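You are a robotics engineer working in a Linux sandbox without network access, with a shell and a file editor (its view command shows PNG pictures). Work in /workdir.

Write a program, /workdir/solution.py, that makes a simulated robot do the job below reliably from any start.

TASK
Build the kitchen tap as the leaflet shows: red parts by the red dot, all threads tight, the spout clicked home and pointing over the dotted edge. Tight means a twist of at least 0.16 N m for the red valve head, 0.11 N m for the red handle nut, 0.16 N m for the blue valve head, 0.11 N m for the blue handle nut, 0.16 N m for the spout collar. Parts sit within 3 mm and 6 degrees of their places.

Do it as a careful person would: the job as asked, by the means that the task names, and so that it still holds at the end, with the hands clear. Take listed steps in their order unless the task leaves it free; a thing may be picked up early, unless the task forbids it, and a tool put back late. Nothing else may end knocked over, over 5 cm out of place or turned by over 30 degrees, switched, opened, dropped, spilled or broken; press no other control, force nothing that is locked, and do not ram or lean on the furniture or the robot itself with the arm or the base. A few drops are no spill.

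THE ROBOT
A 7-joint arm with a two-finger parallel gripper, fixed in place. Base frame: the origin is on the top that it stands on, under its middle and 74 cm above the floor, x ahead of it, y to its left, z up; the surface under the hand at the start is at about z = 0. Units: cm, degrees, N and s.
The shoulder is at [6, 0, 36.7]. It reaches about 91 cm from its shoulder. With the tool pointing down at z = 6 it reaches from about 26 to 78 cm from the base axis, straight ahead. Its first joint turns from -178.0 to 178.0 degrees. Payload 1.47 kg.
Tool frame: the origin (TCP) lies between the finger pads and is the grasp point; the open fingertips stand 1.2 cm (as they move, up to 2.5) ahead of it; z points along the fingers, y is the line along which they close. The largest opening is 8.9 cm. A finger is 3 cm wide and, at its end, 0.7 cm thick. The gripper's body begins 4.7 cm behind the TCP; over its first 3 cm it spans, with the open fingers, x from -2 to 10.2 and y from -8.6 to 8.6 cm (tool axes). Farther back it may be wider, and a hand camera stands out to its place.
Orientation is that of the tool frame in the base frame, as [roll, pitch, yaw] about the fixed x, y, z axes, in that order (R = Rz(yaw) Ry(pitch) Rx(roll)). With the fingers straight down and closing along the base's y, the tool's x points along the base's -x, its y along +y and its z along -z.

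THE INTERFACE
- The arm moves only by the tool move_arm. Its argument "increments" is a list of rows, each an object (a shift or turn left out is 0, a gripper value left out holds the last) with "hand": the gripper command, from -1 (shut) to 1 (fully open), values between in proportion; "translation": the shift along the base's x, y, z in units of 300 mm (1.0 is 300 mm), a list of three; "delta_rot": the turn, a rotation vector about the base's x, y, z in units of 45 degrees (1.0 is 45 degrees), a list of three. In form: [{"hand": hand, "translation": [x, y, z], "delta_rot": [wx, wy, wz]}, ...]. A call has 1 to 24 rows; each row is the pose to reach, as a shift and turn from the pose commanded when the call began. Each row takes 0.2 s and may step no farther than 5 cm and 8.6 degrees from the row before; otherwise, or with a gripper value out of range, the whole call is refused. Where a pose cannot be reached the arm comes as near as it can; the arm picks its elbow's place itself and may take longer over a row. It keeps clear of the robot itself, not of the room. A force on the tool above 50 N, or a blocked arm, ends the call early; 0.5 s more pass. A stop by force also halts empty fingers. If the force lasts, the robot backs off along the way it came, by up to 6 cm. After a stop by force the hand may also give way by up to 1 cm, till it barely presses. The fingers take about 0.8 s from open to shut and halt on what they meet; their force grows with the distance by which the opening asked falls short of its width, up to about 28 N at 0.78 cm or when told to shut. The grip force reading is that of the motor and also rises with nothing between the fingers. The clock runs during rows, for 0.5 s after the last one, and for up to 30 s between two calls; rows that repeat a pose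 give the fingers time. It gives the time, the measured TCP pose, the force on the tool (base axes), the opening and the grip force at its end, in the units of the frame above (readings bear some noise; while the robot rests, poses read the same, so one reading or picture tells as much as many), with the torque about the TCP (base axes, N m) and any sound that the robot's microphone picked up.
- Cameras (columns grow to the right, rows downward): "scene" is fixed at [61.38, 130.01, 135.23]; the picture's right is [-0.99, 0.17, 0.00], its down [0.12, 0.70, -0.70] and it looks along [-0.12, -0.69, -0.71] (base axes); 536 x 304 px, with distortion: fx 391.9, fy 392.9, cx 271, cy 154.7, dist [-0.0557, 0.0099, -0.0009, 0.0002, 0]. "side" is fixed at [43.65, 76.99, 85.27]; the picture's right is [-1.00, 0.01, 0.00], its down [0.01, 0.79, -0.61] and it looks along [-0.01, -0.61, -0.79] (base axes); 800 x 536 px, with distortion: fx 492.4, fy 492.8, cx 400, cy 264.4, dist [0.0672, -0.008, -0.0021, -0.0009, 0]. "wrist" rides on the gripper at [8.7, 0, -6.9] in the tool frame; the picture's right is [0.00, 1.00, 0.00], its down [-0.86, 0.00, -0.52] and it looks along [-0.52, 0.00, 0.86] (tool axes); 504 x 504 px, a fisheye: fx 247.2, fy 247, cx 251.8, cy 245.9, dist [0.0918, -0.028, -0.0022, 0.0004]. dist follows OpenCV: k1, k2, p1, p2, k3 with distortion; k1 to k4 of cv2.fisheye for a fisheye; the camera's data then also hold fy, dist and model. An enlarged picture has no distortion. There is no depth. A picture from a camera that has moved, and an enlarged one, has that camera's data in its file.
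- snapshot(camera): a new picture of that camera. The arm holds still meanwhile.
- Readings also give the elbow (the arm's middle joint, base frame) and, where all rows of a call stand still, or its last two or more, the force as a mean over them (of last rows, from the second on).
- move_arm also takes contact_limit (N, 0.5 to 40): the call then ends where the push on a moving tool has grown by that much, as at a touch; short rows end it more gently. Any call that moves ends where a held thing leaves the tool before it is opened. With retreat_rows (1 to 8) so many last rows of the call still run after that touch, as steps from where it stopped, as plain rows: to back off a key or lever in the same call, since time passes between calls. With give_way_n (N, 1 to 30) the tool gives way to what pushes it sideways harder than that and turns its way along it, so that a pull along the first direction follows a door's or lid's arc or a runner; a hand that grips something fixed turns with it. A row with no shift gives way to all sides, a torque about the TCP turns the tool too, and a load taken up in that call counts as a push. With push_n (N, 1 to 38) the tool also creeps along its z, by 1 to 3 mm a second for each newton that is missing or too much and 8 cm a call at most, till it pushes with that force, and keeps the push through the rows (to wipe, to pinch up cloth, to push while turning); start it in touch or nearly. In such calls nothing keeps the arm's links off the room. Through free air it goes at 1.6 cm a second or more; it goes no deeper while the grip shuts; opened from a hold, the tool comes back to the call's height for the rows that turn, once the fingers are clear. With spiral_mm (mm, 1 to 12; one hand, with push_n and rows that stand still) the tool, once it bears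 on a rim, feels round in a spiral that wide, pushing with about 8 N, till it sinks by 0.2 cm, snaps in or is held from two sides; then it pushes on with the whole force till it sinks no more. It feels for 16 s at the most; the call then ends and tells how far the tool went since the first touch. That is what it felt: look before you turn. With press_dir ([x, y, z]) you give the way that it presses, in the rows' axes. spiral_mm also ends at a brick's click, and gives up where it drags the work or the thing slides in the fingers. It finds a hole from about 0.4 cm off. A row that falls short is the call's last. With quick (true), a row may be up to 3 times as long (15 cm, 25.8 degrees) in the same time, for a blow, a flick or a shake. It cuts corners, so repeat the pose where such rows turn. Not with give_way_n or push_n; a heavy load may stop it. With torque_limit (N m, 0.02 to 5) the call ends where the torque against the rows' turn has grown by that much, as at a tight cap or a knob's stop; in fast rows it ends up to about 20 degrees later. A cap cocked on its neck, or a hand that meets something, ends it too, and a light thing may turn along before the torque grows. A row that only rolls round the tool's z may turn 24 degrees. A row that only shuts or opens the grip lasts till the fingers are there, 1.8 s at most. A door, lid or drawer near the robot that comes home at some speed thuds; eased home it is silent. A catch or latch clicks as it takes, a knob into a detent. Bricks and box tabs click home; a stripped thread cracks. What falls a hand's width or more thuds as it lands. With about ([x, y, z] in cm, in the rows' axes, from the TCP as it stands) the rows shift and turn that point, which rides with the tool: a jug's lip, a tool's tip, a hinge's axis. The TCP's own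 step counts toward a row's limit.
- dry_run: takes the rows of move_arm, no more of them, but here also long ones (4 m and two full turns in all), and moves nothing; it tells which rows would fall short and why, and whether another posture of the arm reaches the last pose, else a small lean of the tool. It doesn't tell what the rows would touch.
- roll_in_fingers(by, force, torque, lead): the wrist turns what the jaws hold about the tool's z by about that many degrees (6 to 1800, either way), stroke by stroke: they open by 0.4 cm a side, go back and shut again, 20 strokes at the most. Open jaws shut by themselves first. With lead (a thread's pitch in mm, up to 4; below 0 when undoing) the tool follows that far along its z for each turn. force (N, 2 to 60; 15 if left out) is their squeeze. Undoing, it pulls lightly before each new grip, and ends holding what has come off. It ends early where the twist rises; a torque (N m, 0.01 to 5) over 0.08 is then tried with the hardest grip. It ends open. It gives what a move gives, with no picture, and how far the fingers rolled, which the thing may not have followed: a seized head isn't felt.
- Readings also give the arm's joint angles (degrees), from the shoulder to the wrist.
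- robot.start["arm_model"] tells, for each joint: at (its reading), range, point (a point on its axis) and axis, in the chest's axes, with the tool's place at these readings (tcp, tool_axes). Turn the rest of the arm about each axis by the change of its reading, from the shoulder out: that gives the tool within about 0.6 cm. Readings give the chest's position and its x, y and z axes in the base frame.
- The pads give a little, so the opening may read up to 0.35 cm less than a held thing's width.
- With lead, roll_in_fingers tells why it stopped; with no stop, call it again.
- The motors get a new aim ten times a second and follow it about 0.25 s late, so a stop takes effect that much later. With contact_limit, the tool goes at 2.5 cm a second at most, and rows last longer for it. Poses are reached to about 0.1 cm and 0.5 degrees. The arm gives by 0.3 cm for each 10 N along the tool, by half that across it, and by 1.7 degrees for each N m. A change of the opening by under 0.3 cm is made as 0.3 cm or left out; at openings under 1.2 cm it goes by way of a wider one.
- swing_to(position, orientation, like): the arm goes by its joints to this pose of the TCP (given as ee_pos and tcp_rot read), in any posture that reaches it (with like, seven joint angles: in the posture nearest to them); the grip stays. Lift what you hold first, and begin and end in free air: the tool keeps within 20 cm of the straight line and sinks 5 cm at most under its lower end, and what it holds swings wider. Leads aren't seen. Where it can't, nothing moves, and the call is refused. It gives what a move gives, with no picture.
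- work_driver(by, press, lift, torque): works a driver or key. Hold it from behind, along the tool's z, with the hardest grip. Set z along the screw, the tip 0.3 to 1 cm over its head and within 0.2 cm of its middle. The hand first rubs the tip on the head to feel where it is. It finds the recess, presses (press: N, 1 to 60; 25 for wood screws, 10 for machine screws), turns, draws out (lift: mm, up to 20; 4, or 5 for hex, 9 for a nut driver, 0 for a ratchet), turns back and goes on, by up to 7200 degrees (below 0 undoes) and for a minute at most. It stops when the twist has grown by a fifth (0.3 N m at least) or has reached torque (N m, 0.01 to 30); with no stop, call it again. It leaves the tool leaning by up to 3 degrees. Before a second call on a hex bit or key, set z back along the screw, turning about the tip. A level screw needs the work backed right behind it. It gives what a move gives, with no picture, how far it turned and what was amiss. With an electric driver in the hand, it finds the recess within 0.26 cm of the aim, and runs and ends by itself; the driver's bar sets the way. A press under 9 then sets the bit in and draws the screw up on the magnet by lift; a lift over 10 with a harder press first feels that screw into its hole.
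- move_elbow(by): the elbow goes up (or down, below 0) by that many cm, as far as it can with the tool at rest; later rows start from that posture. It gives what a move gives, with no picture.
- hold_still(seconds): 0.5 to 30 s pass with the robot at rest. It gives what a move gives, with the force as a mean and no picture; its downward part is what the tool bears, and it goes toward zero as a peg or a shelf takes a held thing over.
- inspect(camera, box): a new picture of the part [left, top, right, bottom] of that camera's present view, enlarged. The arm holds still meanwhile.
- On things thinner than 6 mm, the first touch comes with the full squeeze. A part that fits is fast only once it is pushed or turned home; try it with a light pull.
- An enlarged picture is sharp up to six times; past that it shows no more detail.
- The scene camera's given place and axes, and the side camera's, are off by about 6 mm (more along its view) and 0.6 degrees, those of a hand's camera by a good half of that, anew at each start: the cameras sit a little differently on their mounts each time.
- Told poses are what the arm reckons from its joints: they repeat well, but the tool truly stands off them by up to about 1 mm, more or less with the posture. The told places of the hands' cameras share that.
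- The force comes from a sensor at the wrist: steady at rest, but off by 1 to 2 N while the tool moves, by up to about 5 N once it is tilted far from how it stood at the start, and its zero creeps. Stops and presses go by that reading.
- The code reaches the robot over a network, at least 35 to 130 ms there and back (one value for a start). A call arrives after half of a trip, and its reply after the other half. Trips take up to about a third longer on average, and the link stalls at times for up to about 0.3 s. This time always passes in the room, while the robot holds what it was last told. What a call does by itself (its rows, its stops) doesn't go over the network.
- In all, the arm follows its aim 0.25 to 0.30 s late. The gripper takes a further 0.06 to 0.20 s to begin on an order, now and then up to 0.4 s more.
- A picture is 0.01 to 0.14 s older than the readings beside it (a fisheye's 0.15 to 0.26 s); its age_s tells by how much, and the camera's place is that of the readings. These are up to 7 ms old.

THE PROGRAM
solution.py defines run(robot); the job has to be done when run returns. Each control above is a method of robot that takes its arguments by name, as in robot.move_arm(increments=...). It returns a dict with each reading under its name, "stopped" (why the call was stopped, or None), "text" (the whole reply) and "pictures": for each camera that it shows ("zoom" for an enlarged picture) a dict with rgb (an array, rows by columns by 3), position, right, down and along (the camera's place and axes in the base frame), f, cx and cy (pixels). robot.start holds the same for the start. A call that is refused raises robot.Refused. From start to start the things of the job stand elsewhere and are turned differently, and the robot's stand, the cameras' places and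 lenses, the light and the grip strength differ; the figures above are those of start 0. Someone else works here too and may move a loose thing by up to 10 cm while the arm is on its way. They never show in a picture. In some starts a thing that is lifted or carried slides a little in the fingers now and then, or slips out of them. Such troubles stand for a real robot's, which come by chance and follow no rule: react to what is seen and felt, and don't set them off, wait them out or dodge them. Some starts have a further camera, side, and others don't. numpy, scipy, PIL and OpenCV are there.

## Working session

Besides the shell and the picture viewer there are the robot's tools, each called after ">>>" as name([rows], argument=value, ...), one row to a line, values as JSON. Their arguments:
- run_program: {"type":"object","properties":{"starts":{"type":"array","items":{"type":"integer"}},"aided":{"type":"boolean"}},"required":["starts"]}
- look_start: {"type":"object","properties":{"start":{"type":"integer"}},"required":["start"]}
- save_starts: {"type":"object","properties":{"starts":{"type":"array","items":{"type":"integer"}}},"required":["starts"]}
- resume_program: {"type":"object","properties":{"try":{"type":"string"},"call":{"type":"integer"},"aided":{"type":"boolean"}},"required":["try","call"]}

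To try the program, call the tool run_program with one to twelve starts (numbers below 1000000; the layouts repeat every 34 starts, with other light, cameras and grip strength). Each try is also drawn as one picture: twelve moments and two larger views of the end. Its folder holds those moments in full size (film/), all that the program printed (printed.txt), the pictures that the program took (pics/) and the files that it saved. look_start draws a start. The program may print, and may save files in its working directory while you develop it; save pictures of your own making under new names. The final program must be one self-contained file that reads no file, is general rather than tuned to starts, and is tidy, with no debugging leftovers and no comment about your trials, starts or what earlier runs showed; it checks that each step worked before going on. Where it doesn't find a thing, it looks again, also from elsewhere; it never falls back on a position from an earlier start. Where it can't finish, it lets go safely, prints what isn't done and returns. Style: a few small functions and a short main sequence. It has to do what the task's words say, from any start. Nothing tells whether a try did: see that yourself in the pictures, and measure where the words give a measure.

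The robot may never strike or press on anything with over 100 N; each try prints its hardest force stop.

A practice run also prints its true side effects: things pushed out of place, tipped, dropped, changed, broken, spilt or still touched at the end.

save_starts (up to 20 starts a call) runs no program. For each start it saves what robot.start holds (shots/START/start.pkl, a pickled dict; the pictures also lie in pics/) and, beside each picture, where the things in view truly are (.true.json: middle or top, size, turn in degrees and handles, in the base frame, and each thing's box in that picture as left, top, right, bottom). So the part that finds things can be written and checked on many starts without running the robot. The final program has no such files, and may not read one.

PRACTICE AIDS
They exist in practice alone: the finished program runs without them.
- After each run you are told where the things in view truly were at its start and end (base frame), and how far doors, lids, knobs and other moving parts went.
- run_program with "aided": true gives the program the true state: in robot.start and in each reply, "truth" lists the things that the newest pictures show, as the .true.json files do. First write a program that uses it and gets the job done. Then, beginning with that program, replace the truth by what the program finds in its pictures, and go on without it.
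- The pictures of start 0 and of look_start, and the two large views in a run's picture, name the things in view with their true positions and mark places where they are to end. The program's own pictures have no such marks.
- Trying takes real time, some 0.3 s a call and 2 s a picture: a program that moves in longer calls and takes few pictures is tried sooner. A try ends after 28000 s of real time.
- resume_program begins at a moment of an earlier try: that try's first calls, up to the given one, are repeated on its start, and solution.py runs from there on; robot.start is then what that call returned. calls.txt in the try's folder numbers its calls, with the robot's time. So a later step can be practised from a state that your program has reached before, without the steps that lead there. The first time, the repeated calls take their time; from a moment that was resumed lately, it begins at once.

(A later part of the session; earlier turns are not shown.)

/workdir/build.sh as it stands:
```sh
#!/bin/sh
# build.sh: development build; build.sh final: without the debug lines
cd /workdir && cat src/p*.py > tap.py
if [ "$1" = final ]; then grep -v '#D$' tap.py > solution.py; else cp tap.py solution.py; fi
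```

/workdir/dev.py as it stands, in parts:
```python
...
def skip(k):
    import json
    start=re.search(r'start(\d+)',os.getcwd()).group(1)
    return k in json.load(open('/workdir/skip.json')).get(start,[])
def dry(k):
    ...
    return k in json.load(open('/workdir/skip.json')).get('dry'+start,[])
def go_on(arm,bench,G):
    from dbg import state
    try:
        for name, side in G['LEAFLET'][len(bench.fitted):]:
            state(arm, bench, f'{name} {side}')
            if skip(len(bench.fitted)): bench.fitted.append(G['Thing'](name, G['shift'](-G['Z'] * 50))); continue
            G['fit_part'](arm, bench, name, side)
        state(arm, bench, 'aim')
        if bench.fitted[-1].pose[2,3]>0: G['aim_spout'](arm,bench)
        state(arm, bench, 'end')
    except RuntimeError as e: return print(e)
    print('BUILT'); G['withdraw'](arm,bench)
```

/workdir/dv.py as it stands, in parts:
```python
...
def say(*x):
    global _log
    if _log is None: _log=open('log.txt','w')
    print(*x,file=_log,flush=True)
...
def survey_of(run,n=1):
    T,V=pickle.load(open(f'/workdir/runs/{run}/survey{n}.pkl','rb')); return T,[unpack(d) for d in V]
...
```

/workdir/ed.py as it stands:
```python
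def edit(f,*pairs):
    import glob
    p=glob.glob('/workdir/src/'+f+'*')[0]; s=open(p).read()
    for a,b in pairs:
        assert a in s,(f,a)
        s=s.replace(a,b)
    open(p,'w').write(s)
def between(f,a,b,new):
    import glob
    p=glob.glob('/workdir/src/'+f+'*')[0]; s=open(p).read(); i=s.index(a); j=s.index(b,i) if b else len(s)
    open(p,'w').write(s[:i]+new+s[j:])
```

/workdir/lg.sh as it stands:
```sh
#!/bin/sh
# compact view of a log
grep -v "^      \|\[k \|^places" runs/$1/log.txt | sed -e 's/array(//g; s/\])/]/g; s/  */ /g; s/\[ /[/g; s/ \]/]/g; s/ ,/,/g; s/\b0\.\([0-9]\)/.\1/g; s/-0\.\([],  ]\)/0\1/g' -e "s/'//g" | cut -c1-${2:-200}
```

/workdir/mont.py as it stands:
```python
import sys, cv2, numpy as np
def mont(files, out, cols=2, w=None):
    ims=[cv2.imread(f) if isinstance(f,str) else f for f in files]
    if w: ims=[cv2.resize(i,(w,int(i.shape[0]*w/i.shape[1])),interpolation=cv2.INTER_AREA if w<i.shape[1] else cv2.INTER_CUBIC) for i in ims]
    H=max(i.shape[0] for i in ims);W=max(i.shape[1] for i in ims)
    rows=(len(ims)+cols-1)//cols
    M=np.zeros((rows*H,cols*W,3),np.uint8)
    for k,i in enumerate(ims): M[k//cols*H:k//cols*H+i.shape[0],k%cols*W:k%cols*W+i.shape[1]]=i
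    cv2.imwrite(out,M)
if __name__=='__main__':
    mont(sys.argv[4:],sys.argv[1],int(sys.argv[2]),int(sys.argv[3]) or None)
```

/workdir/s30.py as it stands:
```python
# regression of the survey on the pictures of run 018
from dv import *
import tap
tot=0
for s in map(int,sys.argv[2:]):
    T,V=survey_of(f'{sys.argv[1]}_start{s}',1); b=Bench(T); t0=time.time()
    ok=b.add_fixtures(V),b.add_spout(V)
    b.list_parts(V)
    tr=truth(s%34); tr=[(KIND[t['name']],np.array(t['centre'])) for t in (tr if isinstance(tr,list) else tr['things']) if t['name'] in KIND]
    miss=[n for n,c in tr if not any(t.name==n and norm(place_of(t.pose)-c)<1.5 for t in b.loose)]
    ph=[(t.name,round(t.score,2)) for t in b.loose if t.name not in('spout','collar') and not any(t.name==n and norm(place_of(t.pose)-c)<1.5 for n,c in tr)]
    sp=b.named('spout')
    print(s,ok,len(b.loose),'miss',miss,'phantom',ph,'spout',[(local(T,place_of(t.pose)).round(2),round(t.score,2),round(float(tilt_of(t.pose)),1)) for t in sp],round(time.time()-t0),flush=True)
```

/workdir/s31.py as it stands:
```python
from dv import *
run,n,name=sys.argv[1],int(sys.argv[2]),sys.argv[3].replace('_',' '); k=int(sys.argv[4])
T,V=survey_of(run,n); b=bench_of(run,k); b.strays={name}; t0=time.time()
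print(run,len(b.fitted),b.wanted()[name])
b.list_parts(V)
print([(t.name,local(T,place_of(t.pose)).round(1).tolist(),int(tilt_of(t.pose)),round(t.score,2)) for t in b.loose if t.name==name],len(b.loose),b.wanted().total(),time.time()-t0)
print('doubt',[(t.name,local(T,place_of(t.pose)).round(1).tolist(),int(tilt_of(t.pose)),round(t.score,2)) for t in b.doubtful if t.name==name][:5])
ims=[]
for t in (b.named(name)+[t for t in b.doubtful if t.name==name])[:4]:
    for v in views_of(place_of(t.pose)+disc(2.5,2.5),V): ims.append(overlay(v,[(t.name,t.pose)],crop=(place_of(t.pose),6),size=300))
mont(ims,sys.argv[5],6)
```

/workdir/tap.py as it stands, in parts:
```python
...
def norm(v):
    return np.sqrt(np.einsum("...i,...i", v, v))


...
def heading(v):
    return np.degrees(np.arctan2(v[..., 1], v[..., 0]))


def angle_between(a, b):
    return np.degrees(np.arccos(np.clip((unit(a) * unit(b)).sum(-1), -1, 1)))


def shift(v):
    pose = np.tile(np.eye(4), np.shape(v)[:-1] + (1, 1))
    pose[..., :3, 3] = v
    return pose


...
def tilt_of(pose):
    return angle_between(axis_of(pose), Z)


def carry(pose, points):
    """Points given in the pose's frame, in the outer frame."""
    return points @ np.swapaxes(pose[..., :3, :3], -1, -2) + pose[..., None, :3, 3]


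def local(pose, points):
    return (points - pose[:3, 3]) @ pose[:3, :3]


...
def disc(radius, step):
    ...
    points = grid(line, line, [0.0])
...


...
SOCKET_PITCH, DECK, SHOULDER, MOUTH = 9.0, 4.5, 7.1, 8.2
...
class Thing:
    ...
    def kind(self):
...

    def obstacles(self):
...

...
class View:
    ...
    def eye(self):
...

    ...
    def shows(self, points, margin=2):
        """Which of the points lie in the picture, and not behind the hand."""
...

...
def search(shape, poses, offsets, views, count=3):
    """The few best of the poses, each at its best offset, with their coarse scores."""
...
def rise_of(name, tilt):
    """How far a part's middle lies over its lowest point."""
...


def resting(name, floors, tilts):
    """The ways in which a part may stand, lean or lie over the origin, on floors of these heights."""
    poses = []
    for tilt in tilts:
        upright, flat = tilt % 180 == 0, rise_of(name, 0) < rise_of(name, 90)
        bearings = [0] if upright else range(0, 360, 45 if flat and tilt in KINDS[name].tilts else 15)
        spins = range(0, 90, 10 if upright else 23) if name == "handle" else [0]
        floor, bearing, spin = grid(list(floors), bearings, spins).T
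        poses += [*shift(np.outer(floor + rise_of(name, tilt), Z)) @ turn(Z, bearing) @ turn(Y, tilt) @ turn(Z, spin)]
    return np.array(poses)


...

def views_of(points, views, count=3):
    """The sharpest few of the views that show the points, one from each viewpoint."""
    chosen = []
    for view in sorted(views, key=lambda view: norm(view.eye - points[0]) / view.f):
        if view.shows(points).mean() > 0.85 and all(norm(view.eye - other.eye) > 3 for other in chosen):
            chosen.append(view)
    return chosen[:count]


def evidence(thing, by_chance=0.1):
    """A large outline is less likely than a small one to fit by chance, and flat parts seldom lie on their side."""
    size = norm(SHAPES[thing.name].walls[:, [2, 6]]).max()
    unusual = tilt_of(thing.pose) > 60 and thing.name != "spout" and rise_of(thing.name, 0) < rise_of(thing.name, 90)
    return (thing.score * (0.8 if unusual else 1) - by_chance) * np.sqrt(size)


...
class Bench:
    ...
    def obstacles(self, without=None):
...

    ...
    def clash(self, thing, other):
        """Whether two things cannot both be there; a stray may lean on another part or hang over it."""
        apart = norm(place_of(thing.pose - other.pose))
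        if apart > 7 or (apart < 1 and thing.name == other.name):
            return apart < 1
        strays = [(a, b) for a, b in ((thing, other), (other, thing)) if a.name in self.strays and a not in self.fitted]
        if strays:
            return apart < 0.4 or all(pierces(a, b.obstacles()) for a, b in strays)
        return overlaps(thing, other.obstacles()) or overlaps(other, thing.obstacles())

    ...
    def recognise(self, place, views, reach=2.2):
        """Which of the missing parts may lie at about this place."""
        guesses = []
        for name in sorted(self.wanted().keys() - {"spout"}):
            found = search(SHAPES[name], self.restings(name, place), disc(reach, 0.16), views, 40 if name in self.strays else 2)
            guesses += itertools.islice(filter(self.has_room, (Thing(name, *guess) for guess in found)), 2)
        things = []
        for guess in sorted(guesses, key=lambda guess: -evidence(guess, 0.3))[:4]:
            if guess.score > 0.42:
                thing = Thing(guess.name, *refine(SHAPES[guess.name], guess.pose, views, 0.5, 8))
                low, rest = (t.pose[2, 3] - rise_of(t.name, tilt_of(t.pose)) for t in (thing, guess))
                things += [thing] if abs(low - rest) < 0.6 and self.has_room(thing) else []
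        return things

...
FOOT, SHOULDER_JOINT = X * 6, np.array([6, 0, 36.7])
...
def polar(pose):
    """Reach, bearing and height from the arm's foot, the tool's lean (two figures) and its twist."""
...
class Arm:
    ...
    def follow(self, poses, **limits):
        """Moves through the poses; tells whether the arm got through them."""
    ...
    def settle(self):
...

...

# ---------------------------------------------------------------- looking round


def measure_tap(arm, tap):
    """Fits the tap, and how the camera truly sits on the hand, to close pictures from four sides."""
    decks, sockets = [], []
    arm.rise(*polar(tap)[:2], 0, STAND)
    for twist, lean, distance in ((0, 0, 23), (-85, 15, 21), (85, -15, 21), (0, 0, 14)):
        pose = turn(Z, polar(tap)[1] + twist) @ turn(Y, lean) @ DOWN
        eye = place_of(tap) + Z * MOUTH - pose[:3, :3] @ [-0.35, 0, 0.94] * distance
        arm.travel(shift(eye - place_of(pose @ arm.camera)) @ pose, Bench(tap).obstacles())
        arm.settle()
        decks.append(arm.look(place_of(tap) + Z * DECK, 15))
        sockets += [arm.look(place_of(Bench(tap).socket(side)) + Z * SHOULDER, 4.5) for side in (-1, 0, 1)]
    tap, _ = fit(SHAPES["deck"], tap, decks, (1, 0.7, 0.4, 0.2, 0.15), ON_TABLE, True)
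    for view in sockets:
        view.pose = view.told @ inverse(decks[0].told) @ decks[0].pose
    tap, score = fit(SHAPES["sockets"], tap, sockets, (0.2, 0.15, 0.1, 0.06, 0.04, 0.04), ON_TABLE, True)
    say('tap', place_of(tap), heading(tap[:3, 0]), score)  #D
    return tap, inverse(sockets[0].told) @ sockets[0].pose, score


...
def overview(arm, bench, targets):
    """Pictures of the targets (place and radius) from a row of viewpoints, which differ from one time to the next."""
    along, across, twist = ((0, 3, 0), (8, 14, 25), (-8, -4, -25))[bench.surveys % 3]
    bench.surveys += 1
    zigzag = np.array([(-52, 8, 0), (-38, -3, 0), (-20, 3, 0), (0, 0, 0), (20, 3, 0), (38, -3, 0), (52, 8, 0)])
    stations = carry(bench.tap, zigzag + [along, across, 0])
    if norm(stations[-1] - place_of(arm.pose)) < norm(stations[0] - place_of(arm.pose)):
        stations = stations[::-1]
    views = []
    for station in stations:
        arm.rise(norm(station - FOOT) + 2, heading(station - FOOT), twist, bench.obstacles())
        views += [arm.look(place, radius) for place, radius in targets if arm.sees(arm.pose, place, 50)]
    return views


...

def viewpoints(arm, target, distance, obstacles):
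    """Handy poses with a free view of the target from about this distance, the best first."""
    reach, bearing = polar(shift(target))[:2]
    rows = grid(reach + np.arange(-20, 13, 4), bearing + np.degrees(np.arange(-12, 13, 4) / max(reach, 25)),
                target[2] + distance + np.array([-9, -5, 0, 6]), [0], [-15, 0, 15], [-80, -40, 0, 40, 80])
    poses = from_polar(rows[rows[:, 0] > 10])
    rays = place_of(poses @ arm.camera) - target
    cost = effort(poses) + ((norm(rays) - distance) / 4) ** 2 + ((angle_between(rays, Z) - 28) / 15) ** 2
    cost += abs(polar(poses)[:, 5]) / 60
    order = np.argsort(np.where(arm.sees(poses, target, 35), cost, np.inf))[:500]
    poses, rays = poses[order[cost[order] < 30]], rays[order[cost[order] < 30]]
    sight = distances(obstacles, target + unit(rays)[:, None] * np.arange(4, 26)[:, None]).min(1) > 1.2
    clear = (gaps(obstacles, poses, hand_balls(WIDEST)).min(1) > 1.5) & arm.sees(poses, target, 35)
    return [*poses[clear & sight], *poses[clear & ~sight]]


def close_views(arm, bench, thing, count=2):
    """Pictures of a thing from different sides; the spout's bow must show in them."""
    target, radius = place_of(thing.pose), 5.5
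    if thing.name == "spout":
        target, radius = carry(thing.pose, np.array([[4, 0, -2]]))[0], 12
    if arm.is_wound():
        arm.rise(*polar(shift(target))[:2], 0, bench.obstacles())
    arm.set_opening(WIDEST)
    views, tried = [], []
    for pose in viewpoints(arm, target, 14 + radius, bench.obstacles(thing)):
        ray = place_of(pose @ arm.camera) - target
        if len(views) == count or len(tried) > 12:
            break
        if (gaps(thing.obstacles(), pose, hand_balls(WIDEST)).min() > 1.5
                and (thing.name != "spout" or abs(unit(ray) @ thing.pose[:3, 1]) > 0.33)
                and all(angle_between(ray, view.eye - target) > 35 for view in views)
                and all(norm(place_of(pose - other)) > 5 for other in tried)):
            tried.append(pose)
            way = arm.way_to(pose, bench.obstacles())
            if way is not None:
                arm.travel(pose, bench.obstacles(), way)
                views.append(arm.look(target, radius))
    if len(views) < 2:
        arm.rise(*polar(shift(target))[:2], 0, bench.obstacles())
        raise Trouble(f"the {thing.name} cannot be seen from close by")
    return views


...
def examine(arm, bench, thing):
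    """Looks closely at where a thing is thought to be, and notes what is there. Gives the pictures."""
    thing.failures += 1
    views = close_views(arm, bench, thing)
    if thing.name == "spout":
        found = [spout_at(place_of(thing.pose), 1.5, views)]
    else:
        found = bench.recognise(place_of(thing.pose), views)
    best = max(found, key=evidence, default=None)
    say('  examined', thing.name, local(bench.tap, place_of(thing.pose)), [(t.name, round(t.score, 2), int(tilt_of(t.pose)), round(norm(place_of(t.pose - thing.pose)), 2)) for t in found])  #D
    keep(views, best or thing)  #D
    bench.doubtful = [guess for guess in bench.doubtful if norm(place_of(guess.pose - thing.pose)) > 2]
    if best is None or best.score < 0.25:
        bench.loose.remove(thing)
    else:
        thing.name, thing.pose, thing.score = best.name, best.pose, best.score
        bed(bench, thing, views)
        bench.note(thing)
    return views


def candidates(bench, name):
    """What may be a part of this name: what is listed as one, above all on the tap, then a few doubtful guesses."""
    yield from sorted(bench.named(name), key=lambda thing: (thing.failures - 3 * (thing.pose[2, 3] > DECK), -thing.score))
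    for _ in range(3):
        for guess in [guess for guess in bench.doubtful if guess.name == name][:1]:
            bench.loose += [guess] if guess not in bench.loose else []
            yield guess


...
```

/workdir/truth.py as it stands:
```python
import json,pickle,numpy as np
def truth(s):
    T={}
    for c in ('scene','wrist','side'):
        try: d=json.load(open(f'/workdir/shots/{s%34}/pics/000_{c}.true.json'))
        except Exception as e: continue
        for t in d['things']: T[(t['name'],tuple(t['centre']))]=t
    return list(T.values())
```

```bash
cd /workdir; cat > e5.py <<'EOF'
from ed import *
edit('p4',('''        if apart > 7 or (apart < 1 and thing.name == other.name):
            return apart < 1
''','''        twins = thing.name == other.name and apart < 0.7 * thing.kind.bulk[0][0]
        if apart > 7 or twins:
            return twins
'''),
('''def resting(''','''def lowest_of(thing):
    return thing.pose[2, 3] - rise_of(thing.name, tilt_of(thing.pose))


def lies_on_tap(thing):
    return thing.name != "spout" and lowest_of(thing) > DECK - 0.7


def resting('''),
('''                low, rest = (t.pose[2, 3] - rise_of(t.name, tilt_of(t.pose)) for t in (thing, guess))
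                things += [thing] if abs(low - rest) < 0.6 and''','''                things += [thing] if abs(lowest_of(thing) - lowest_of(guess)) < 0.6 and'''),
('''one from each viewpoint."""''','''each from another direction."""'''),
('''        if view.shows(points).mean() > 0.85 and all(norm(view.eye - other.eye) > 3 for other in chosen):''',
'''        apart = [angle_between(view.eye - points[0], other.eye - points[0]) for other in chosen]
        if view.shows(points).mean() > 0.85 and min(apart, default=180) > 9:'''))
edit('p6',('best.score < 0.25:','best.score < (0.32 if lies_on_tap(best) else 0.25):'),
('3 * (thing.pose[2, 3] > DECK)','3 * lies_on_tap(thing)'),
('def viewpoints(arm, target, distance, obstacles):\n    """Handy poses with a free view of the target from about this distance, the best first."""',
 'def viewpoints(arm, target, distance, slant, obstacles):\n    """Handy poses with a free view of the target from about this distance and slant, the best first."""'),
('(angle_between(rays, Z) - 28)','(angle_between(rays, Z) - slant)'),
('viewpoints(arm, target, 14 + radius, bench.obstacles(thing))','viewpoints(arm, target, 14 + radius, (20, 28, 38)[bench.surveys % 3], bench.obstacles(thing))'))
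s=open('dev.py').read()
if 'def drops' not in s:
    s=s.replace("def go_on(arm,bench,G):\n    from dbg import state\n",'''def drops(arm,bench,G):
    "practice of the recovery: lets go of chosen parts on the way"
    import json
    from dbg import say
    start=re.search(r'start(\\d+)',os.getcwd()).group(1)
    todo=json.load(open('/workdir/skip.json')).get('drop'+start,[]); rng=np.random.default_rng(int(start)); follow=arm.follow
    def f(poses,**k):
        todo_k=[t for t in todo if t[0]==len(bench.fitted)]
        if arm.held and todo_k and len(poses)>7 and not k and np.linalg.norm(poses[-1][:2,3]-arm.aim[:2,3])>5:
            todo.remove(todo_k[0]); d=np.linalg.norm(poses[:,:2,3]-poses[-1][:2,3],axis=1); n=int(np.argmin(abs(d-todo_k[0][1])))
            follow(poses[:n+1]); a=arm.asked; say('DROP',arm.held.name,G['local'](bench.tap,(arm.pose@arm.held.pose)[:3,3]))
            arm.asked=arm.held.kind.width+1; follow([arm.aim]); arm.asked=a; follow([arm.aim]*4); arm.settle()
            return False
        return follow(poses,**k)
    arm.follow=f
def go_on(arm,bench,G):
    from dbg import state
    drops(arm,bench,G)
''')
    open('dev.py','w').write(s)
import json
def only(*k): return [i for i in range(18) if i not in k]
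json.dump({"45":only(5,6,7),"59":only(8,17),"38":only(8,17),"50":only(5,6,7,10),"54":only(5,6,7),"44":only(8,17)},open('skip.json','w'))
EOF
./py e5.py; ./build.sh; ./py s30.py 018 34 36 38 39 41 & ./py s30.py 018 45 46 47 59 61; wait;  ./py s31.py 018_start41 2 rosette -1 t.png & ./py s31.py 018_start36 2 gasket -1 t2.png; wait
```

```text
34 (True, True) 18 miss [] phantom [] spout [(array([-38.28,  -1.38,  14.8 ]), 0.52, 1.8)] 36
45 (True, True) 18 miss [] phantom [] spout [(array([-38.38,  -0.95,  14.55]), 0.39, 1.7)] 53
36 (True, True) 18 miss [] phantom [] spout [(array([-38.47,  -1.15,  14.69]), 0.66, 2.7)] 33
46 (True, True) 18 miss ['rosette'] phantom [('rosette', 0.17)] spout [(array([-38.3 ,  -1.22,  14.84]), 0.53, 2.2)] 44
38 (True, True) 18 miss [] phantom [] spout [(array([-38.64,  -1.  ,  14.72]), 0.46, 3.3)] 47
47 (True, True) 18 miss [] phantom [] spout [(array([-38.3 ,  -1.19,  14.7 ]), 0.53, 1.3)] 22
39 (True, True) 18 miss [] phantom [] spout [(array([-38.36,  -1.2 ,  14.56]), 0.5, 2.2)] 19
59 (True, True) 18 miss ['shroud'] phantom [('shroud', 0.32)] spout [(array([-38.17,  -1.5 ,  14.77]), 0.45, 2.8)] 28
41 (True, True) 18 miss [] phantom [] spout [(array([-38.41,  -1.04,  14.81]), 0.59, 2.3)] 18
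61 (True, True) 18 miss ['shroud'] phantom [('shroud', 0.24)] spout [(array([-38.52,  -0.85,  14.74]), 0.37, 2.1)] 16
018_start36 7 1
[('gasket', [11.1, 2.1, 7.4], 59, 0.24)] 11 11 72.08906149864197
doubt [('gasket', [11.1, 2.1, 7.4], 59, 0.24), ('gasket', [-2.5, -1.1, 1.2], 45, 0.22), ('gasket', [51.9, 5.2, 1.1], 78, 0.27), ('gasket', [-16.4, -3.3, 1.4], 56, 0.2), ('gasket', [-17.6, 16.2, 3.1], 57, 0.2)]
018_start41 2 1
[('rosette', [9.4, 2.5, 7.3], 53, 0.49)] 16 16 88.41795992851257
doubt [('rosette', [20.6, 15.2, 2.2], 88, 0.29), ('rosette', [-10.3, 0.8, 0.7], 11, 0.23), ('rosette', [37.4, 15.2, 1.8], 13, 0.22), ('rosette', [37.4, 15.2, 1.8], 13, 0.22), ('rosette', [-8.5, -0.3, 7.5], 21, 0.21)]
```

```bash
cd /workdir; cat > e6.py <<'EOF'
from ed import *
edit('p4',('twins = thing.name == other.name and','twins = thing.kind is other.kind and'),('return apart < 0.4 or all(pierces','return all(pierces'))
EOF
./py e6.py; ./build.sh; ./py s31.py 018_start36 2 gasket -1 t2.png & ./lg.sh 018_start46 200 | sed -n 14,32p; cat > v4.py <<'EOF'
from dv import *
T,V=survey_of(f'018_start46',1)
for t in truth(46):
    if t['name']=='chrome rosette':
        c=np.array(t['centre']); print(c,local(T,c),polar(shift(c))[:2],[(v.eye.round(),round(v.pixel,3)) for v in V if v.shows(c+disc(2.5,2.5)).mean()>.85],len(views_of(c+disc(2.5,2.5),V)))
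EOF
./py v4.py; wait
```

```text
sheets [([29.48, -9.23], .41)]
spout .45
== rosette -1 clock 82.8 real 337
 examined rosette [32.98 .03 2.56] [(rosette, .54, 1, .84), (rosette, .35, 177, .78), (collar, .18, 167, .76)]
 bedded 1.14 [0 0 0.] .54 .54
 last look [32.26 63.02 1.72] moved [0 0 0] .07 hold [0 0. 1.74] tool [68.28 67.39 3.47 -.22 .35 -7.38] True
TROUBLE the rosette is no longer where it was [63.4, 61.1, 6.6, 63.8, -7.1, 55.4, 10.9]
 examined rosette [18.78 28.33 .55] [(rosette, .65, 0, .09), (rosette, .47, 179, .08), (collar, .16, 31, 1.03), (collar, .15, 7, .27)]
 bedded .36 [0. 0. 0.] .65 .64
 last look [3.9 48.86 .57] moved [-.01 -.01 .01] .72 hold [0 0. 1.74] tool [48.9 92.46 2.31 -.09 -.12 -2.45] True
 gripped 5.6 27.3 off [-.01 -.01 .02] F [-.2 -.1 .1]
 in hand ([-.04, -.09, .02], [0., 0, 0], .66) ([-.26, -.02, .39], [-2., 1., 0.], .32) 
 peck [0. 0.] height 4.7 off [.01 -.02] F [-1.7 -.9 6.3]
 felt rosette 4.68 off [.02 .03] open 4.0
== rosette 0 clock 190.9 real 469
 examined rosette [41.46 31.29 .64] [(rosette, .64, 0, .22), (rosette, .39, 173, .21), (collar, .16, 34, 1.13), (collar, .19, 29, 1.42)]
 bedded .12 [0 0. 0.] .64 .64
 last look [.89 71.56 .5] moved [-.01 0. .01] .64 hold [0 .28 1.91] tool [72.03 94.07 2.41 -.5 -6.69 -4.09] True
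 gripped 5.47 27.9 off [.02 -.01 -.05] F [.3 1. 2.2]
[32.3 63.   1.8] [32.96 -0.02  1.8 ] [68.27 67.34] [(array([ 41., -21.,  45.]), 0.137), (array([45., 14., 45.]), 0.208), (array([36., 39., 45.]), 0.114), (array([34., 62., 45.]), 0.111), (array([34., 62., 45.]), 0.188), (array([27., 66., 45.]), 0.123), (array([27., 66., 45.]), 0.12)] 3
[ 0.9 71.5  0.6] [41.32 31.42  0.6 ] [71.68 94.08] [(array([34., 62., 45.]), 0.204), (array([34., 62., 45.]), 0.188), (array([27., 66., 45.]), 0.121), (array([27., 66., 45.]), 0.12)] 1
[ 4.  48.8  0.6] [18.64 28.22  0.6 ] [48.84 92.35] [(array([45., 14., 45.]), 0.12), (array([36., 39., 45.]), 0.105), (array([34., 62., 45.]), 0.078), (array([34., 62., 45.]), 0.188), (array([27., 66., 45.]), 0.076), (array([27., 66., 45.]), 0.12)] 3
018_start36 7 1
[('gasket', [9.0, -0.2, 7.8], 14, 0.36)] 11 11 39.09563684463501
doubt [('gasket', [11.1, 2.1, 7.4], 59, 0.24), ('gasket', [-2.5, -1.1, 1.2], 45, 0.22), ('gasket', [3.8, -2.1, 2.1], 59, 0.19), ('gasket', [-6.2, 2.2, 7.1], 35, 0.19), ('gasket', [2.3, 2.1, 7.1], 45, 0.19)]
```

```bash
cd /workdir; cat > e7.py <<'EOF'
from ed import *
between('p4','def views_of(','def evidence(','''def views_of(points, views, count=3):
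    """The sharpest few of the views that show the points, from directions well apart if there are such."""
    showing = [view for view in views if view.shows(points).mean() > 0.85]
    for least in (9, 3):
        chosen = []
        for view in sorted(showing, key=lambda view: norm(view.eye - points[0]) / view.f):
            if all(angle_between(view.eye - points[0], other.eye - points[0]) > least for other in chosen):
                chosen.append(view)
        if len(chosen) > 1:
            break
    return chosen[:count]


''')
between('p6','    zigzag = ','    views = []\n    for station','''    stations = carry(bench.tap, STATIONS + [along, across, 0])
    stations = stations[np.argsort(heading(stations - FOOT) * -np.sign(polar(arm.pose)[1] or 1))]
''')
edit('p6',('def measure_tap(','''STATIONS = np.array([(-52, 6, 0), (-40, 21, 0), (-36, -5, 0), (-19, 3, 0), (0, 0, 0), (19, 3, 0), (36, -5, 0),
                     (38, 24, 0), (52, 6, 0)])


def measure_tap('''))
edit('p6',('looking round\n\n\nSTATIONS','looking round\n\nSTATIONS'))
EOF
./py e7.py; ./build.sh; grep -n "examined rosette" runs/018_start46/log.txt | cut -c1-200; ./py mont.py t.png 3 400 runs/018_start46/k/00[012].jpg
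```

```text
18:  examined rosette [32.98  0.03  2.56] [('rosette', 0.54, 1, 0.84), ('rosette', 0.35, 177, 0.78), ('collar', 0.18, 167, 0.76)]
24:  examined rosette [18.78 28.33  0.55] [('rosette', 0.65, 0, 0.09), ('rosette', 0.47, 179, 0.08), ('collar', 0.16, 31, 1.03), ('collar', 0.15, 7, 0.27)]
38:  examined rosette [41.46 31.29  0.64] [('rosette', 0.64, 0, 0.22), ('rosette', 0.39, 173, 0.21), ('collar', 0.16, 34, 1.13), ('collar', 0.19, 29, 1.42)]
50:  examined rosette [32.98  0.03  1.72] []
52:  examined rosette [33.13  9.6   3.36] [('plunger', 0.49, 0, 2.25)]
55:  examined rosette [-33.22  15.42   1.93] []
57:  examined rosette [-36.99 -14.74   1.99] [('blue nut', 0.17, 24, 0.99)]
64:  examined rosette [26.47  2.41  1.72] [('rosette', 0.59, 0, 0.09), ('rosette', 0.48, 179, 0.1), ('collar', 0.17, 4, 0.31), ('collar', 0.18, 170, 0.42)]
```

View /workdir/t.png

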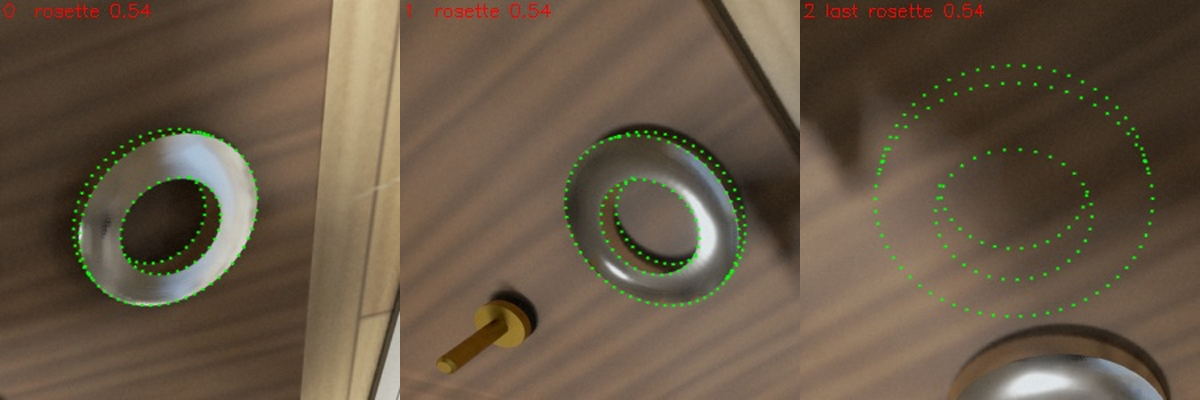

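```bash
cd /workdir; cat > e8.py <<'EOF'
s=open('dev.py').read()
s=s.replace("follow(poses[:n+1]); a=arm.asked;","follow(poses[:n+1]); todo_k[0][1]<2.5 and follow([G['shift'](G['turn'](G['Z'],rng.uniform(0,360))[:3,0]*todo_k[0][1])@arm.aim]*3); a=arm.asked;")
open('dev.py','w').write(s)
import json
def only(*k): return [i for i in range(18) if i not in k]
json.dump({"45":only(5,6,7),"50":only(5,6,7),"54":only(5,6,7),"59":only(8,15,17),"38":only(8,15,17),"44":only(8,15,17),"dry59":[15],"dry38":[15],"dry44":[15],
"47":only(0,1,3,5),"drop47":[[0,2.2],[1,0.8],[3,1.5],[5,0.5]],"41":only(1,6,8,9),"drop41":[[1,4],[6,1.2],[8,1],[9,8]]},open('skip.json','w'))
EOF
./py e8.py; echo "3000 10" > limit.txt; ./build.sh
```

```text
(no output)
```

>>> run_program(starts=[45,50,54,38,59,44,47,41])

```text
start 45: the program ran to its end; ended at 609 s after 582 calls; force stops 0; side effects: none; picture: runs/019_start45/film.png
truly, at the start (base frame, cm): chrome rosette middle [32.3, 5.4, 1.8], turned -86.0 degrees; chrome rosette middle [35.9, 16.9, 0.6], turned -118.0 degrees; chrome rosette middle [11.8, -22.0, 0.6], turned -66.0 degrees; fibre gasket middle [17.0, -7.8, 2.2], turned -90.0 degrees; valve plunger middle [27.7, -4.6, 3.1], turned -21.0 degrees; chrome shroud middle [41.5, -63.1, 2.8], turned -123.0 degrees; cross handle middle [25.0, -51.2, 2.0], turned -90.0 degrees; valve plunger middle [23.7, -0.1, 3.1], turned 3.0 degrees; chrome shroud middle [40.4, -46.0, 2.1], turned 126.0 degrees; cross handle middle [25.0, -60.2, 2.0], turned -90.0 degrees; red valve head middle [22.6, 16.3, 1.3], turned 167.0 degrees; red handle nut middle [20.4, -76.6, 0.8], turned 5.0 degrees; blue valve head middle [25.0, -9.5, 4.5], turned -90.0 degrees; blue handle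 nut middle [17.3, -58.2, 2.0], turned -90.0 degrees; spout collar middle [27.5, -73.7, 1.7], turned -140.0 degrees; swan neck spout middle [28.5, -68.4, 10.9], turned -90.0 degrees
truly, at the end (base frame, cm): chrome rosette middle [32.4, 5.5, 1.8], turned -86.0 degrees; fibre gasket middle [32.2, -21.0, 7.3], turned 78.0 degrees; chrome rosette middle [35.9, 16.9, 0.6], turned -118.0 degrees; fibre gasket middle [32.2, -30.0, 7.3], turned 150.0 degrees; chrome rosette middle [11.8, -22.0, 0.6], turned -66.0 degrees; fibre gasket middle [32.3, -39.0, 7.3], turned -117.0 degrees; valve plunger middle [27.8, -4.6, 3.1], turned -21.0 degrees; chrome shroud middle [41.5, -63.1, 2.8], turned -123.0 degrees; cross handle middle [25.0, -51.2, 2.0], turned -90.0 degrees; valve plunger middle [23.8, -0.1, 3.1], turned 3.0 degrees; chrome shroud middle [40.4, -46.0, 2.1], turned 126.0 degrees; cross handle middle [25.0, -60.2, 2.0], turned -90.0 degrees; red valve head middle [22.6, 16.3, 1.3], turned 167.0 degrees; red handle nut middle [20.4, -76.6, 0.8], turned 5.0 degrees; blue valve head middle [25.1, -9.5, 4.5], turned -90.0 degrees; blue handle nut middle [17.3, -58.2, 2.0], turned -90.0 degrees
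Trying again: the gasket has slid in the fingers
Trying again: the gasket is no longer where it was
Looking for the gasket again
Trying again: the arm did not get above the table
Looking for the gasket again
BUILT

start 50: the program ran to its end; ended at 573 s after 531 calls; force stops 0; side effects: none; picture: runs/019_start50/film.png
truly, at the start (base frame, cm): chrome rosette middle [21.1, 17.5, 0.6], turned 152.0 degrees; fibre gasket middle [17.0, 7.2, 2.2], turned -90.0 degrees; chrome rosette middle [35.2, -10.9, 1.8], turned 10.0 degrees; fibre gasket middle [17.0, -0.3, 2.2], turned -90.0 degrees; chrome rosette middle [34.2, 18.5, 0.6], turned -169.0 degrees; fibre gasket middle [17.0, -7.8, 2.2], turned -90.0 degrees; valve plunger middle [26.7, 1.5, 3.1], turned -36.0 degrees; chrome shroud middle [21.1, -32.3, 2.8], turned -177.0 degrees; cross handle middle [25.0, -51.2, 2.0], turned -90.0 degrees; valve plunger middle [21.0, 2.1, 3.1], turned 82.0 degrees; chrome shroud middle [42.4, -55.1, 2.0], turned 96.0 degrees; cross handle middle [25.0, -60.2, 2.0], turned -90.0 degrees; red valve head middle [17.2, -19.2, 1.3], turned -178.0 degrees; red handle nut middle [35.3, -64.0, 2.0], turned -89.0 degrees; blue valve head middle [25.0, -9.5, 4.5], turned -90.0 degrees; blue handle nut middle [17.3, -58.2, 2.0], turned -90.0 degrees
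truly, at the end (base frame, cm): chrome rosette middle [21.1, 17.5, 0.6], turned 152.0 degrees; fibre gasket middle [32.2, -21.1, 7.3], turned 180.0 degrees; chrome rosette middle [34.5, -9.4, 1.8], turned 40.0 degrees; fibre gasket middle [32.2, -30.0, 7.3], turned -180.0 degrees; chrome rosette middle [34.2, 18.5, 0.6], turned -169.0 degrees; fibre gasket middle [32.2, -39.0, 7.3], turned -105.0 degrees; valve plunger middle [28.0, -25.6, 6.6], turned -82.0 degrees; chrome shroud middle [21.1, -32.3, 2.8], turned -177.0 degrees; cross handle middle [25.0, -51.2, 2.0], turned -90.0 degrees; valve plunger middle [21.0, 2.1, 3.1], turned 82.0 degrees; chrome shroud middle [42.4, -55.1, 2.0], turned 96.0 degrees; cross handle middle [25.0, -60.2, 2.0], turned -90.0 degrees; red valve head middle [17.2, -19.2, 1.3], turned -178.0 degrees; red handle nut middle [35.3, -64.0, 2.0], turned -89.0 degrees; blue valve head middle [25.0, -9.5, 4.5], turned -90.0 degrees; blue handle nut middle [17.3, -58.2, 2.0], turned -90.0 degrees
BUILT

start 54: the program ran to its end; ended at 902 s after 885 calls; force stops 0; side effects: none; picture: runs/019_start54/film.png
truly, at the start (base frame, cm): chrome rosette middle [30.7, 18.0, 0.6], turned -122.0 degrees; fibre gasket middle [17.0, 7.2, 2.2], turned -90.0 degrees; chrome rosette middle [33.0, -0.3, 1.8], turned -90.0 degrees; fibre gasket middle [17.0, -0.3, 2.2], turned -90.0 degrees; chrome rosette middle [33.0, -8.8, 1.8], turned -90.0 degrees; fibre gasket middle [17.0, -7.8, 2.2], turned -90.0 degrees; valve plunger middle [25.1, -4.8, 3.1], turned -55.0 degrees; chrome shroud middle [42.0, -59.0, 2.0], turned 95.0 degrees; cross handle middle [25.0, -51.2, 2.0], turned -90.0 degrees; valve plunger middle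 [21.1, -0.9, 3.1], turned -89.0 degrees; chrome shroud middle [40.9, -50.9, 2.8], turned -9.0 degrees; cross handle middle [25.0, -60.2, 2.0], turned -90.0 degrees; red valve head middle [33.6, 6.0, 2.3], turned -24.0 degrees; red handle nut middle [18.1, -24.3, 0.8], turned 45.0 degrees; blue valve head middle [25.0, -9.5, 4.5], turned -90.0 degrees; blue handle nut middle [17.3, -58.2, 2.0], turned -90.0 degrees
truly, at the end (base frame, cm): chrome rosette middle [30.7, 18.0, 0.6], turned -122.0 degrees; fibre gasket middle [32.2, -30.0, 7.3], turned 165.0 degrees; chrome rosette middle [33.0, -0.3, 1.8], turned -90.0 degrees; fibre gasket middle [32.2, -21.0, 7.3], turned 166.0 degrees; chrome rosette middle [33.0, -8.8, 1.8], turned -90.0 degrees; fibre gasket middle [32.2, -39.0, 7.3], turned -39.0 degrees; valve plunger middle [25.1, -4.8, 3.1], turned -55.0 degrees; chrome shroud middle [42.0, -59.0, 2.0], turned 95.0 degrees; cross handle middle [25.0, -51.2, 2.0], turned -90.0 degrees; valve plunger middle [28.0, -25.5, 6.6], turned -133.0 degrees; chrome shroud middle [40.9, -50.9, 2.8], turned -9.0 degrees; cross handle middle [25.0, -60.2, 2.0], turned -90.0 degrees; red valve head middle [33.6, 6.0, 2.3], turned -24.0 degrees; red handle nut middle [18.1, -24.3, 0.8], turned 45.0 degrees; blue valve head middle [25.0, -9.5, 4.5], turned -90.0 degrees; blue handle nut middle [17.3, -58.2, 2.0], turned -90.0 degrees
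Trying again: the gasket does not go on
Trying again: the gasket has slipped out
The gasket has slipped out
Trying again: the arm did not get above the table
The gasket has slipped out over its socket
Trying again: the gasket has come off the tap
BUILT

start 38: the program ran to its end; ended at 858 s after 628 calls; force stops 0; side effects: none; picture: runs/019_start38/film.png
truly, at the start (base frame, cm): chrome rosette middle [16.2, 34.9, 1.3], turned -168.0 degrees; fibre gasket middle [17.0, 57.2, 2.2], turned -90.0 degrees; chrome rosette middle [7.0, 42.8, 0.6], turned 44.0 degrees; fibre gasket middle [17.0, 49.7, 2.2], turned -90.0 degrees; chrome rosette middle [7.0, 65.8, 0.6], turned -179.0 degrees; fibre gasket middle [17.0, 42.2, 2.2], turned -90.0 degrees; valve plunger middle [22.9, 50.9, 3.1], turned -118.0 degrees; chrome shroud middle [36.9, -4.1, 4.0], turned -89.0 degrees; cross handle middle [25.0, -1.2, 2.0], turned -90.0 degrees; valve plunger middle [25.0, 46.5, 3.1], turned -90.0 degrees; chrome shroud middle [37.4, -12.1, 4.0], turned -120.0 degrees; cross handle middle [25.0, -10.2, 2.0], turned -90.0 degrees; red valve head middle [32.7, 55.6, 2.3], turned -132.0 degrees; red handle nut middle [23.4, -26.3, 0.8], turned -46.0 degrees; blue valve head middle [25.0, 40.5, 4.5], turned -90.0 degrees; blue handle nut middle [17.3, -8.2, 2.0], turned -90.0 degrees
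truly, at the end (base frame, cm): chrome rosette middle [16.2, 34.9, 1.3], turned -168.0 degrees; fibre gasket middle [17.0, 57.2, 2.2], turned -90.0 degrees; chrome rosette middle [7.0, 42.8, 0.6], turned 44.0 degrees; fibre gasket middle [17.0, 49.7, 2.2], turned -90.0 degrees; chrome rosette middle [7.0, 65.8, 0.6], turned -179.0 degrees; fibre gasket middle [17.0, 42.2, 2.2], turned -90.0 degrees; valve plunger middle [22.9, 50.9, 3.1], turned -118.0 degrees; chrome shroud middle [36.9, -4.1, 4.0], turned -89.0 degrees; cross handle middle [25.0, -1.2, 2.0], turned -90.0 degrees; valve plunger middle [25.0, 46.5, 3.1], turned -90.0 degrees; chrome shroud middle [37.4, -12.1, 4.0], turned -120.0 degrees; cross handle middle [25.0, -10.2, 2.0], turned -90.0 degrees; red valve head middle [32.7, 55.6, 2.3], turned -132.0 degrees; red handle nut middle [23.4, -26.3, 0.8], turned -46.0 degrees; blue valve head middle [25.0, 40.5, 4.5], turned -90.0 degrees; blue handle nut middle [17.3, -8.2, 2.0], turned -90.0 degrees
Cannot finish: the collar could not be fitted. Not done: collar in the middle, blue head by the blue dot, red head by the red dot, shroud by the blue dot, shroud by the red dot, handle by the blue dot, handle by the red dot, blue nut by the blue dot, red nut by the red dot, spout in the middle.

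start 59: the program ran to its end; ended at 751 s after 640 calls; force stops 0; side effects: none; picture: runs/019_start59/film.png
truly, at the start (base frame, cm): chrome rosette middle [72.5, 24.0, 1.6], turned 41.0 degrees; fibre gasket middle [56.0, 32.0, 2.2], turned -135.0 degrees; chrome rosette middle [51.0, 10.8, 1.8], turned 46.0 degrees; fibre gasket middle [50.7, 26.7, 2.2], turned -135.0 degrees; chrome rosette middle [31.7, 11.7, 0.6], turned 162.0 degrees; fibre gasket middle [45.4, 21.4, 2.2], turned -135.0 degrees; valve plunger middle [56.4, 15.5, 3.1], turned 100.0 degrees; chrome shroud middle [37.9, -22.6, 2.8], turned 174.0 degrees; cross handle middle [20.4, -15.0, 2.0], turned -135.0 degrees; valve plunger middle [51.4, 20.3, 3.1], turned 88.0 degrees; chrome shroud middle [-0.7, -31.0, 2.8], turned -159.0 degrees; cross handle middle [14.0, -21.3, 2.0], turned -135.0 degrees; red valve head middle [38.2, 23.5, 1.5], turned 57.0 degrees; red handle nut middle [29.0, -28.1, 0.8], turned -10.0 degrees; blue valve head middle [46.9, 17.2, 2.3], turned 134.0 degrees; blue handle nut middle [10.0, -14.5, 2.0], turned -135.0 degrees
truly, at the end (base frame, cm): chrome rosette middle [72.5, 24.0, 1.6], turned 41.0 degrees; fibre gasket middle [56.0, 32.0, 2.2], turned -135.0 degrees; chrome rosette middle [51.0, 10.8, 1.8], turned 46.0 degrees; fibre gasket middle [50.7, 26.7, 2.2], turned -135.0 degrees; chrome rosette middle [31.7, 11.7, 0.6], turned 162.0 degrees; fibre gasket middle [45.4, 21.4, 2.2], turned -135.0 degrees; valve plunger middle [56.4, 15.5, 3.1], turned 100.0 degrees; chrome shroud middle [37.9, -22.6, 2.8], turned 174.0 degrees; cross handle middle [20.3, -15.0, 2.0], turned -135.0 degrees; valve plunger middle [51.4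, 20.3, 3.1], turned 88.0 degrees; chrome shroud middle [-0.7, -31.0, 2.8], turned -159.0 degrees; cross handle middle [13.9, -21.3, 2.0], turned -135.0 degrees; red valve head middle [38.2, 23.5, 1.5], turned 57.0 degrees; red handle nut middle [29.0, -28.1, 0.8], turned -10.0 degrees; blue valve head middle [46.9, 17.2, 2.3], turned 134.0 degrees; blue handle nut middle [21.0, -27.7, 2.0], turned -37.0 degrees
Trying again: the spout's foot is not to be seen
Trying again: the spout's foot is not to be seen
Trying again: the spout's foot is not to be seen
BUILT

start 44: the program ran to its end; ended at 2604 s after 3220 calls; force stops 0; side effects: tap swan is still touched; picture: runs/019_start44/film.png
truly, at the start (base frame, cm): chrome rosette middle [4.2, 70.1, 0.6], turned 170.0 degrees; fibre gasket middle [17.0, 67.2, 2.2], turned -90.0 degrees; chrome rosette middle [11.0, 40.2, 0.6], turned -150.0 degrees; fibre gasket middle [17.0, 59.7, 2.2], turned -90.0 degrees; chrome rosette middle [33.0, 51.2, 1.8], turned -90.0 degrees; fibre gasket middle [17.0, 52.2, 2.2], turned -90.0 degrees; valve plunger middle [29.4, 61.0, 3.1], turned -153.0 degrees; chrome shroud middle [39.8, -5.9, 3.3], turned 97.0 degrees; cross handle middle [25.1, 5.7, 2.0], turned -91.0 degrees; valve plunger middle [29.5, 56.9, 3.1], turned 66.0 degrees; chrome shroud middle [36.3, 6.8, 4.0], turned 102.0 degrees; cross handle middle [24.9, -3.3, 2.0], turned -91.0 degrees; red valve head middle [21.8, 42.3, 1.1], turned 16.0 degrees; red handle nut middle [42.8, 17.9, 0.8], turned -43.0 degrees; blue valve head middle [24.0, 54.0, 2.3], turned 34.0 degrees; blue handle nut middle [17.2, -1.1, 2.0], turned -91.0 degrees
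truly, at the end (base frame, cm): chrome rosette middle [4.2, 70.1, 0.6], turned 170.0 degrees; fibre gasket middle [17.0, 67.2, 2.2], turned -90.0 degrees; chrome rosette middle [11.0, 40.2, 0.6], turned -150.0 degrees; fibre gasket middle [17.0, 59.7, 2.2], turned -90.0 degrees; chrome rosette middle [33.0, 51.2, 1.8], turned -90.0 degrees; fibre gasket middle [17.0, 52.2, 2.2], turned -90.0 degrees; valve plunger middle [29.4, 61.0, 3.1], turned -153.0 degrees; chrome shroud middle [40.0, -5.9, 3.3], turned 98.0 degrees; cross handle middle [25.2, 5.7, 2.0], turned -91.0 degrees; valve plunger middle [29.5, 56.9, 3.1], turned 66.0 degrees; chrome shroud middle [36.4, 6.9, 4.0], turned 103.0 degrees; cross handle middle [25.0, -3.3, 2.0], turned -91.0 degrees; red valve head middle [21.8, 42.3, 1.1], turned 16.0 degrees; red handle nut middle [42.8, 17.9, 0.8], turned -43.0 degrees; blue valve head middle [24.0, 54.0, 2.3], turned 34.0 degrees; blue handle nut middle [31.7, 0.1, 2.0], turned -122.0 degrees
Trying again: the spout's foot is not to be seen
Trying again: the spout does not go on
Trying again: the spout does not go on
Trying again: the spout does not go on
Trying again: the spout does not go on
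Trying again: the spout does not go on
Trying again: the spout does not go on
Trying again: the spout does not go on
dev limit

start 47: the program ran to its end; ended at 855 s after 770 calls; force stops 0; side effects: none; picture: runs/019_start47/film.png
truly, at the start (base frame, cm): chrome rosette middle [70.7, 35.1, 1.8], turned 96.0 degrees; fibre gasket middle [66.0, 42.8, 2.2], turned -134.0 degrees; chrome rosette middle [73.2, 47.0, 1.2], turned 6.0 degrees; fibre gasket middle [60.9, 37.4, 2.2], turned -134.0 degrees; chrome rosette middle [42.5, 17.0, 0.6], turned 129.0 degrees; fibre gasket middle [55.7, 32.0, 2.2], turned -134.0 degrees; valve plunger middle [67.5, 29.4, 3.1], turned -159.0 degrees; chrome shroud middle [9.4, -19.9, 2.8], turned 129.0 degrees; cross handle middle [31.0, -4.4, 2.0], turned -135.0 degrees; valve plunger middle [64.0, 32.6, 3.1], turned -39.0 degrees; chrome shroud middle [44.1, -15.3, 2.8], turned -21.0 degrees; cross handle middle [24.6, -10.7, 2.0], turned -135.0 degrees; red valve head middle [51.1, 22.8, 1.3], turned 47.0 degrees; red handle nut middle [38.0, 8.1, 0.8], turned 116.0 degrees; blue valve head middle [63.7, 23.9, 2.3], turned -79.0 degrees; blue handle nut middle [20.6, -3.9, 2.0], turned -135.0 degrees
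truly, at the end (base frame, cm): chrome rosette middle [51.1, 5.6, 5.3], turned -1.0 degrees; fibre gasket middle [44.7, -0.7, 7.9], turned 172.0 degrees; chrome rosette middle [44.8, -0.8, 5.3], turned -25.0 degrees; fibre gasket middle [60.9, 37.4, 2.2], turned -134.0 degrees; chrome rosette middle [42.5, 17.0, 0.6], turned 129.0 degrees; fibre gasket middle [55.7, 32.0, 2.2], turned -134.0 degrees; valve plunger middle [44.7, -0.8, 7.8], turned 170.0 degrees; chrome shroud middle [9.4, -19.9, 2.8], turned 129.0 degrees; cross handle middle [31.0, -4.4, 2.0], turned -135.0 degrees; valve plunger middle [31.7, -13.0, 1.8], turned 15.0 degrees; chrome shroud middle [44.1, -15.3, 2.8], turned -21.0 degrees; cross handle middle [24.6, -10.7, 2.0], turned -135.0 degrees; red valve head middle [51.1, 22.8, 1.3], turned 47.0 degrees; red handle nut middle [38.0, 8.1, 0.8], turned 116.0 degrees; blue valve head middle [63.7, 23.9, 2.3], turned -79.0 degrees; blue handle nut middle [20.6, -3.9, 2.0], turned -135.0 degrees
Trying again: the arm did not get there
The rosette has slipped out
The rosette has slipped out over its socket
Trying again: the rosette has come off the tap
The plunger has slipped out over its socket
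Trying again: the plunger has come off the tap
Trying again: the hand does not get at the plunger
The gasket has slipped out over its socket
BUILT

start 41: the program ran to its end; ended at 782 s after 575 calls; force stops 0; side effects: none; picture: runs/019_start41/film.png
truly, at the start (base frame, cm): chrome rosette middle [70.3, 32.1, 0.6], turned -33.0 degrees; fibre gasket middle [56.0, 32.0, 2.2], turned -135.0 degrees; chrome rosette middle [55.2, 8.5, 1.8], turned -79.0 degrees; fibre gasket middle [50.7, 26.7, 2.2], turned -135.0 degrees; chrome rosette middle [29.6, 13.0, 0.6], turned 113.0 degrees; fibre gasket middle [45.4, 21.4, 2.2], turned -135.0 degrees; valve plunger middle [58.3, 20.6, 3.1], turned -149.0 degrees; chrome shroud middle [26.5, -31.9, 2.8], turned -147.0 degrees; cross handle middle [20.4, -15.0, 2.0], turned -135.0 degrees; valve plunger middle [55.4, 26.0, 3.1], turned 28.0 degrees; chrome shroud middle [41.2, -17.5, 2.8], turned 23.0 degrees; cross handle middle [14.0, -21.4, 2.0], turned -135.0 degrees; red valve head middle [65.8, 37.9, 1.3], turned 9.0 degrees; red handle nut middle [0.9, -27.5, 1.3], turned -157.0 degrees; blue valve head middle [49.9, 14.5, 4.5], turned -135.0 degrees; blue handle nut middle [10.0, -14.5, 2.0], turned -135.0 degrees
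truly, at the end (base frame, cm): chrome rosette middle [70.3, 32.1, 0.6], turned -33.0 degrees; fibre gasket middle [39.7, -25.2, 0.2], turned -98.0 degrees; chrome rosette middle [44.4, -3.0, 5.3], turned -107.0 degrees; fibre gasket middle [40.5, -5.1, 7.2], turned -180.0 degrees; chrome rosette middle [29.6, 13.0, 0.6], turned 113.0 degrees; fibre gasket middle [45.4, 21.4, 2.2], turned -135.0 degrees; valve plunger middle [58.3, 20.6, 3.1], turned -149.0 degrees; chrome shroud middle [26.5, -31.9, 2.8], turned -147.0 degrees; cross handle middle [20.4, -15.0, 2.0], turned -135.0 degrees; valve plunger middle [55.4, 26.0, 3.1], turned 28.0 degrees; chrome shroud middle [41.1, -17.6, 2.8], turned 23.0 degrees; cross handle middle [14.0, -21.4, 2.0], turned -135.0 degrees; red valve head middle [65.8, 37.9, 1.3], turned 9.0 degrees; red handle nut middle [0.9, -27.5, 1.3], turned -157.0 degrees; blue valve head middle [34.0, -11.5, 10.7], turned 20.0 degrees; blue handle nut middle [10.0, -14.5, 2.0], turned -135.0 degrees
The rosette has slipped out over its socket
The gasket has slipped out over its socket
Trying again: the gasket has come off the tap
The collar has slipped out over its socket
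Trying again: the collar has come off the tap
Trying again: the arm did not get there
BUILT
```

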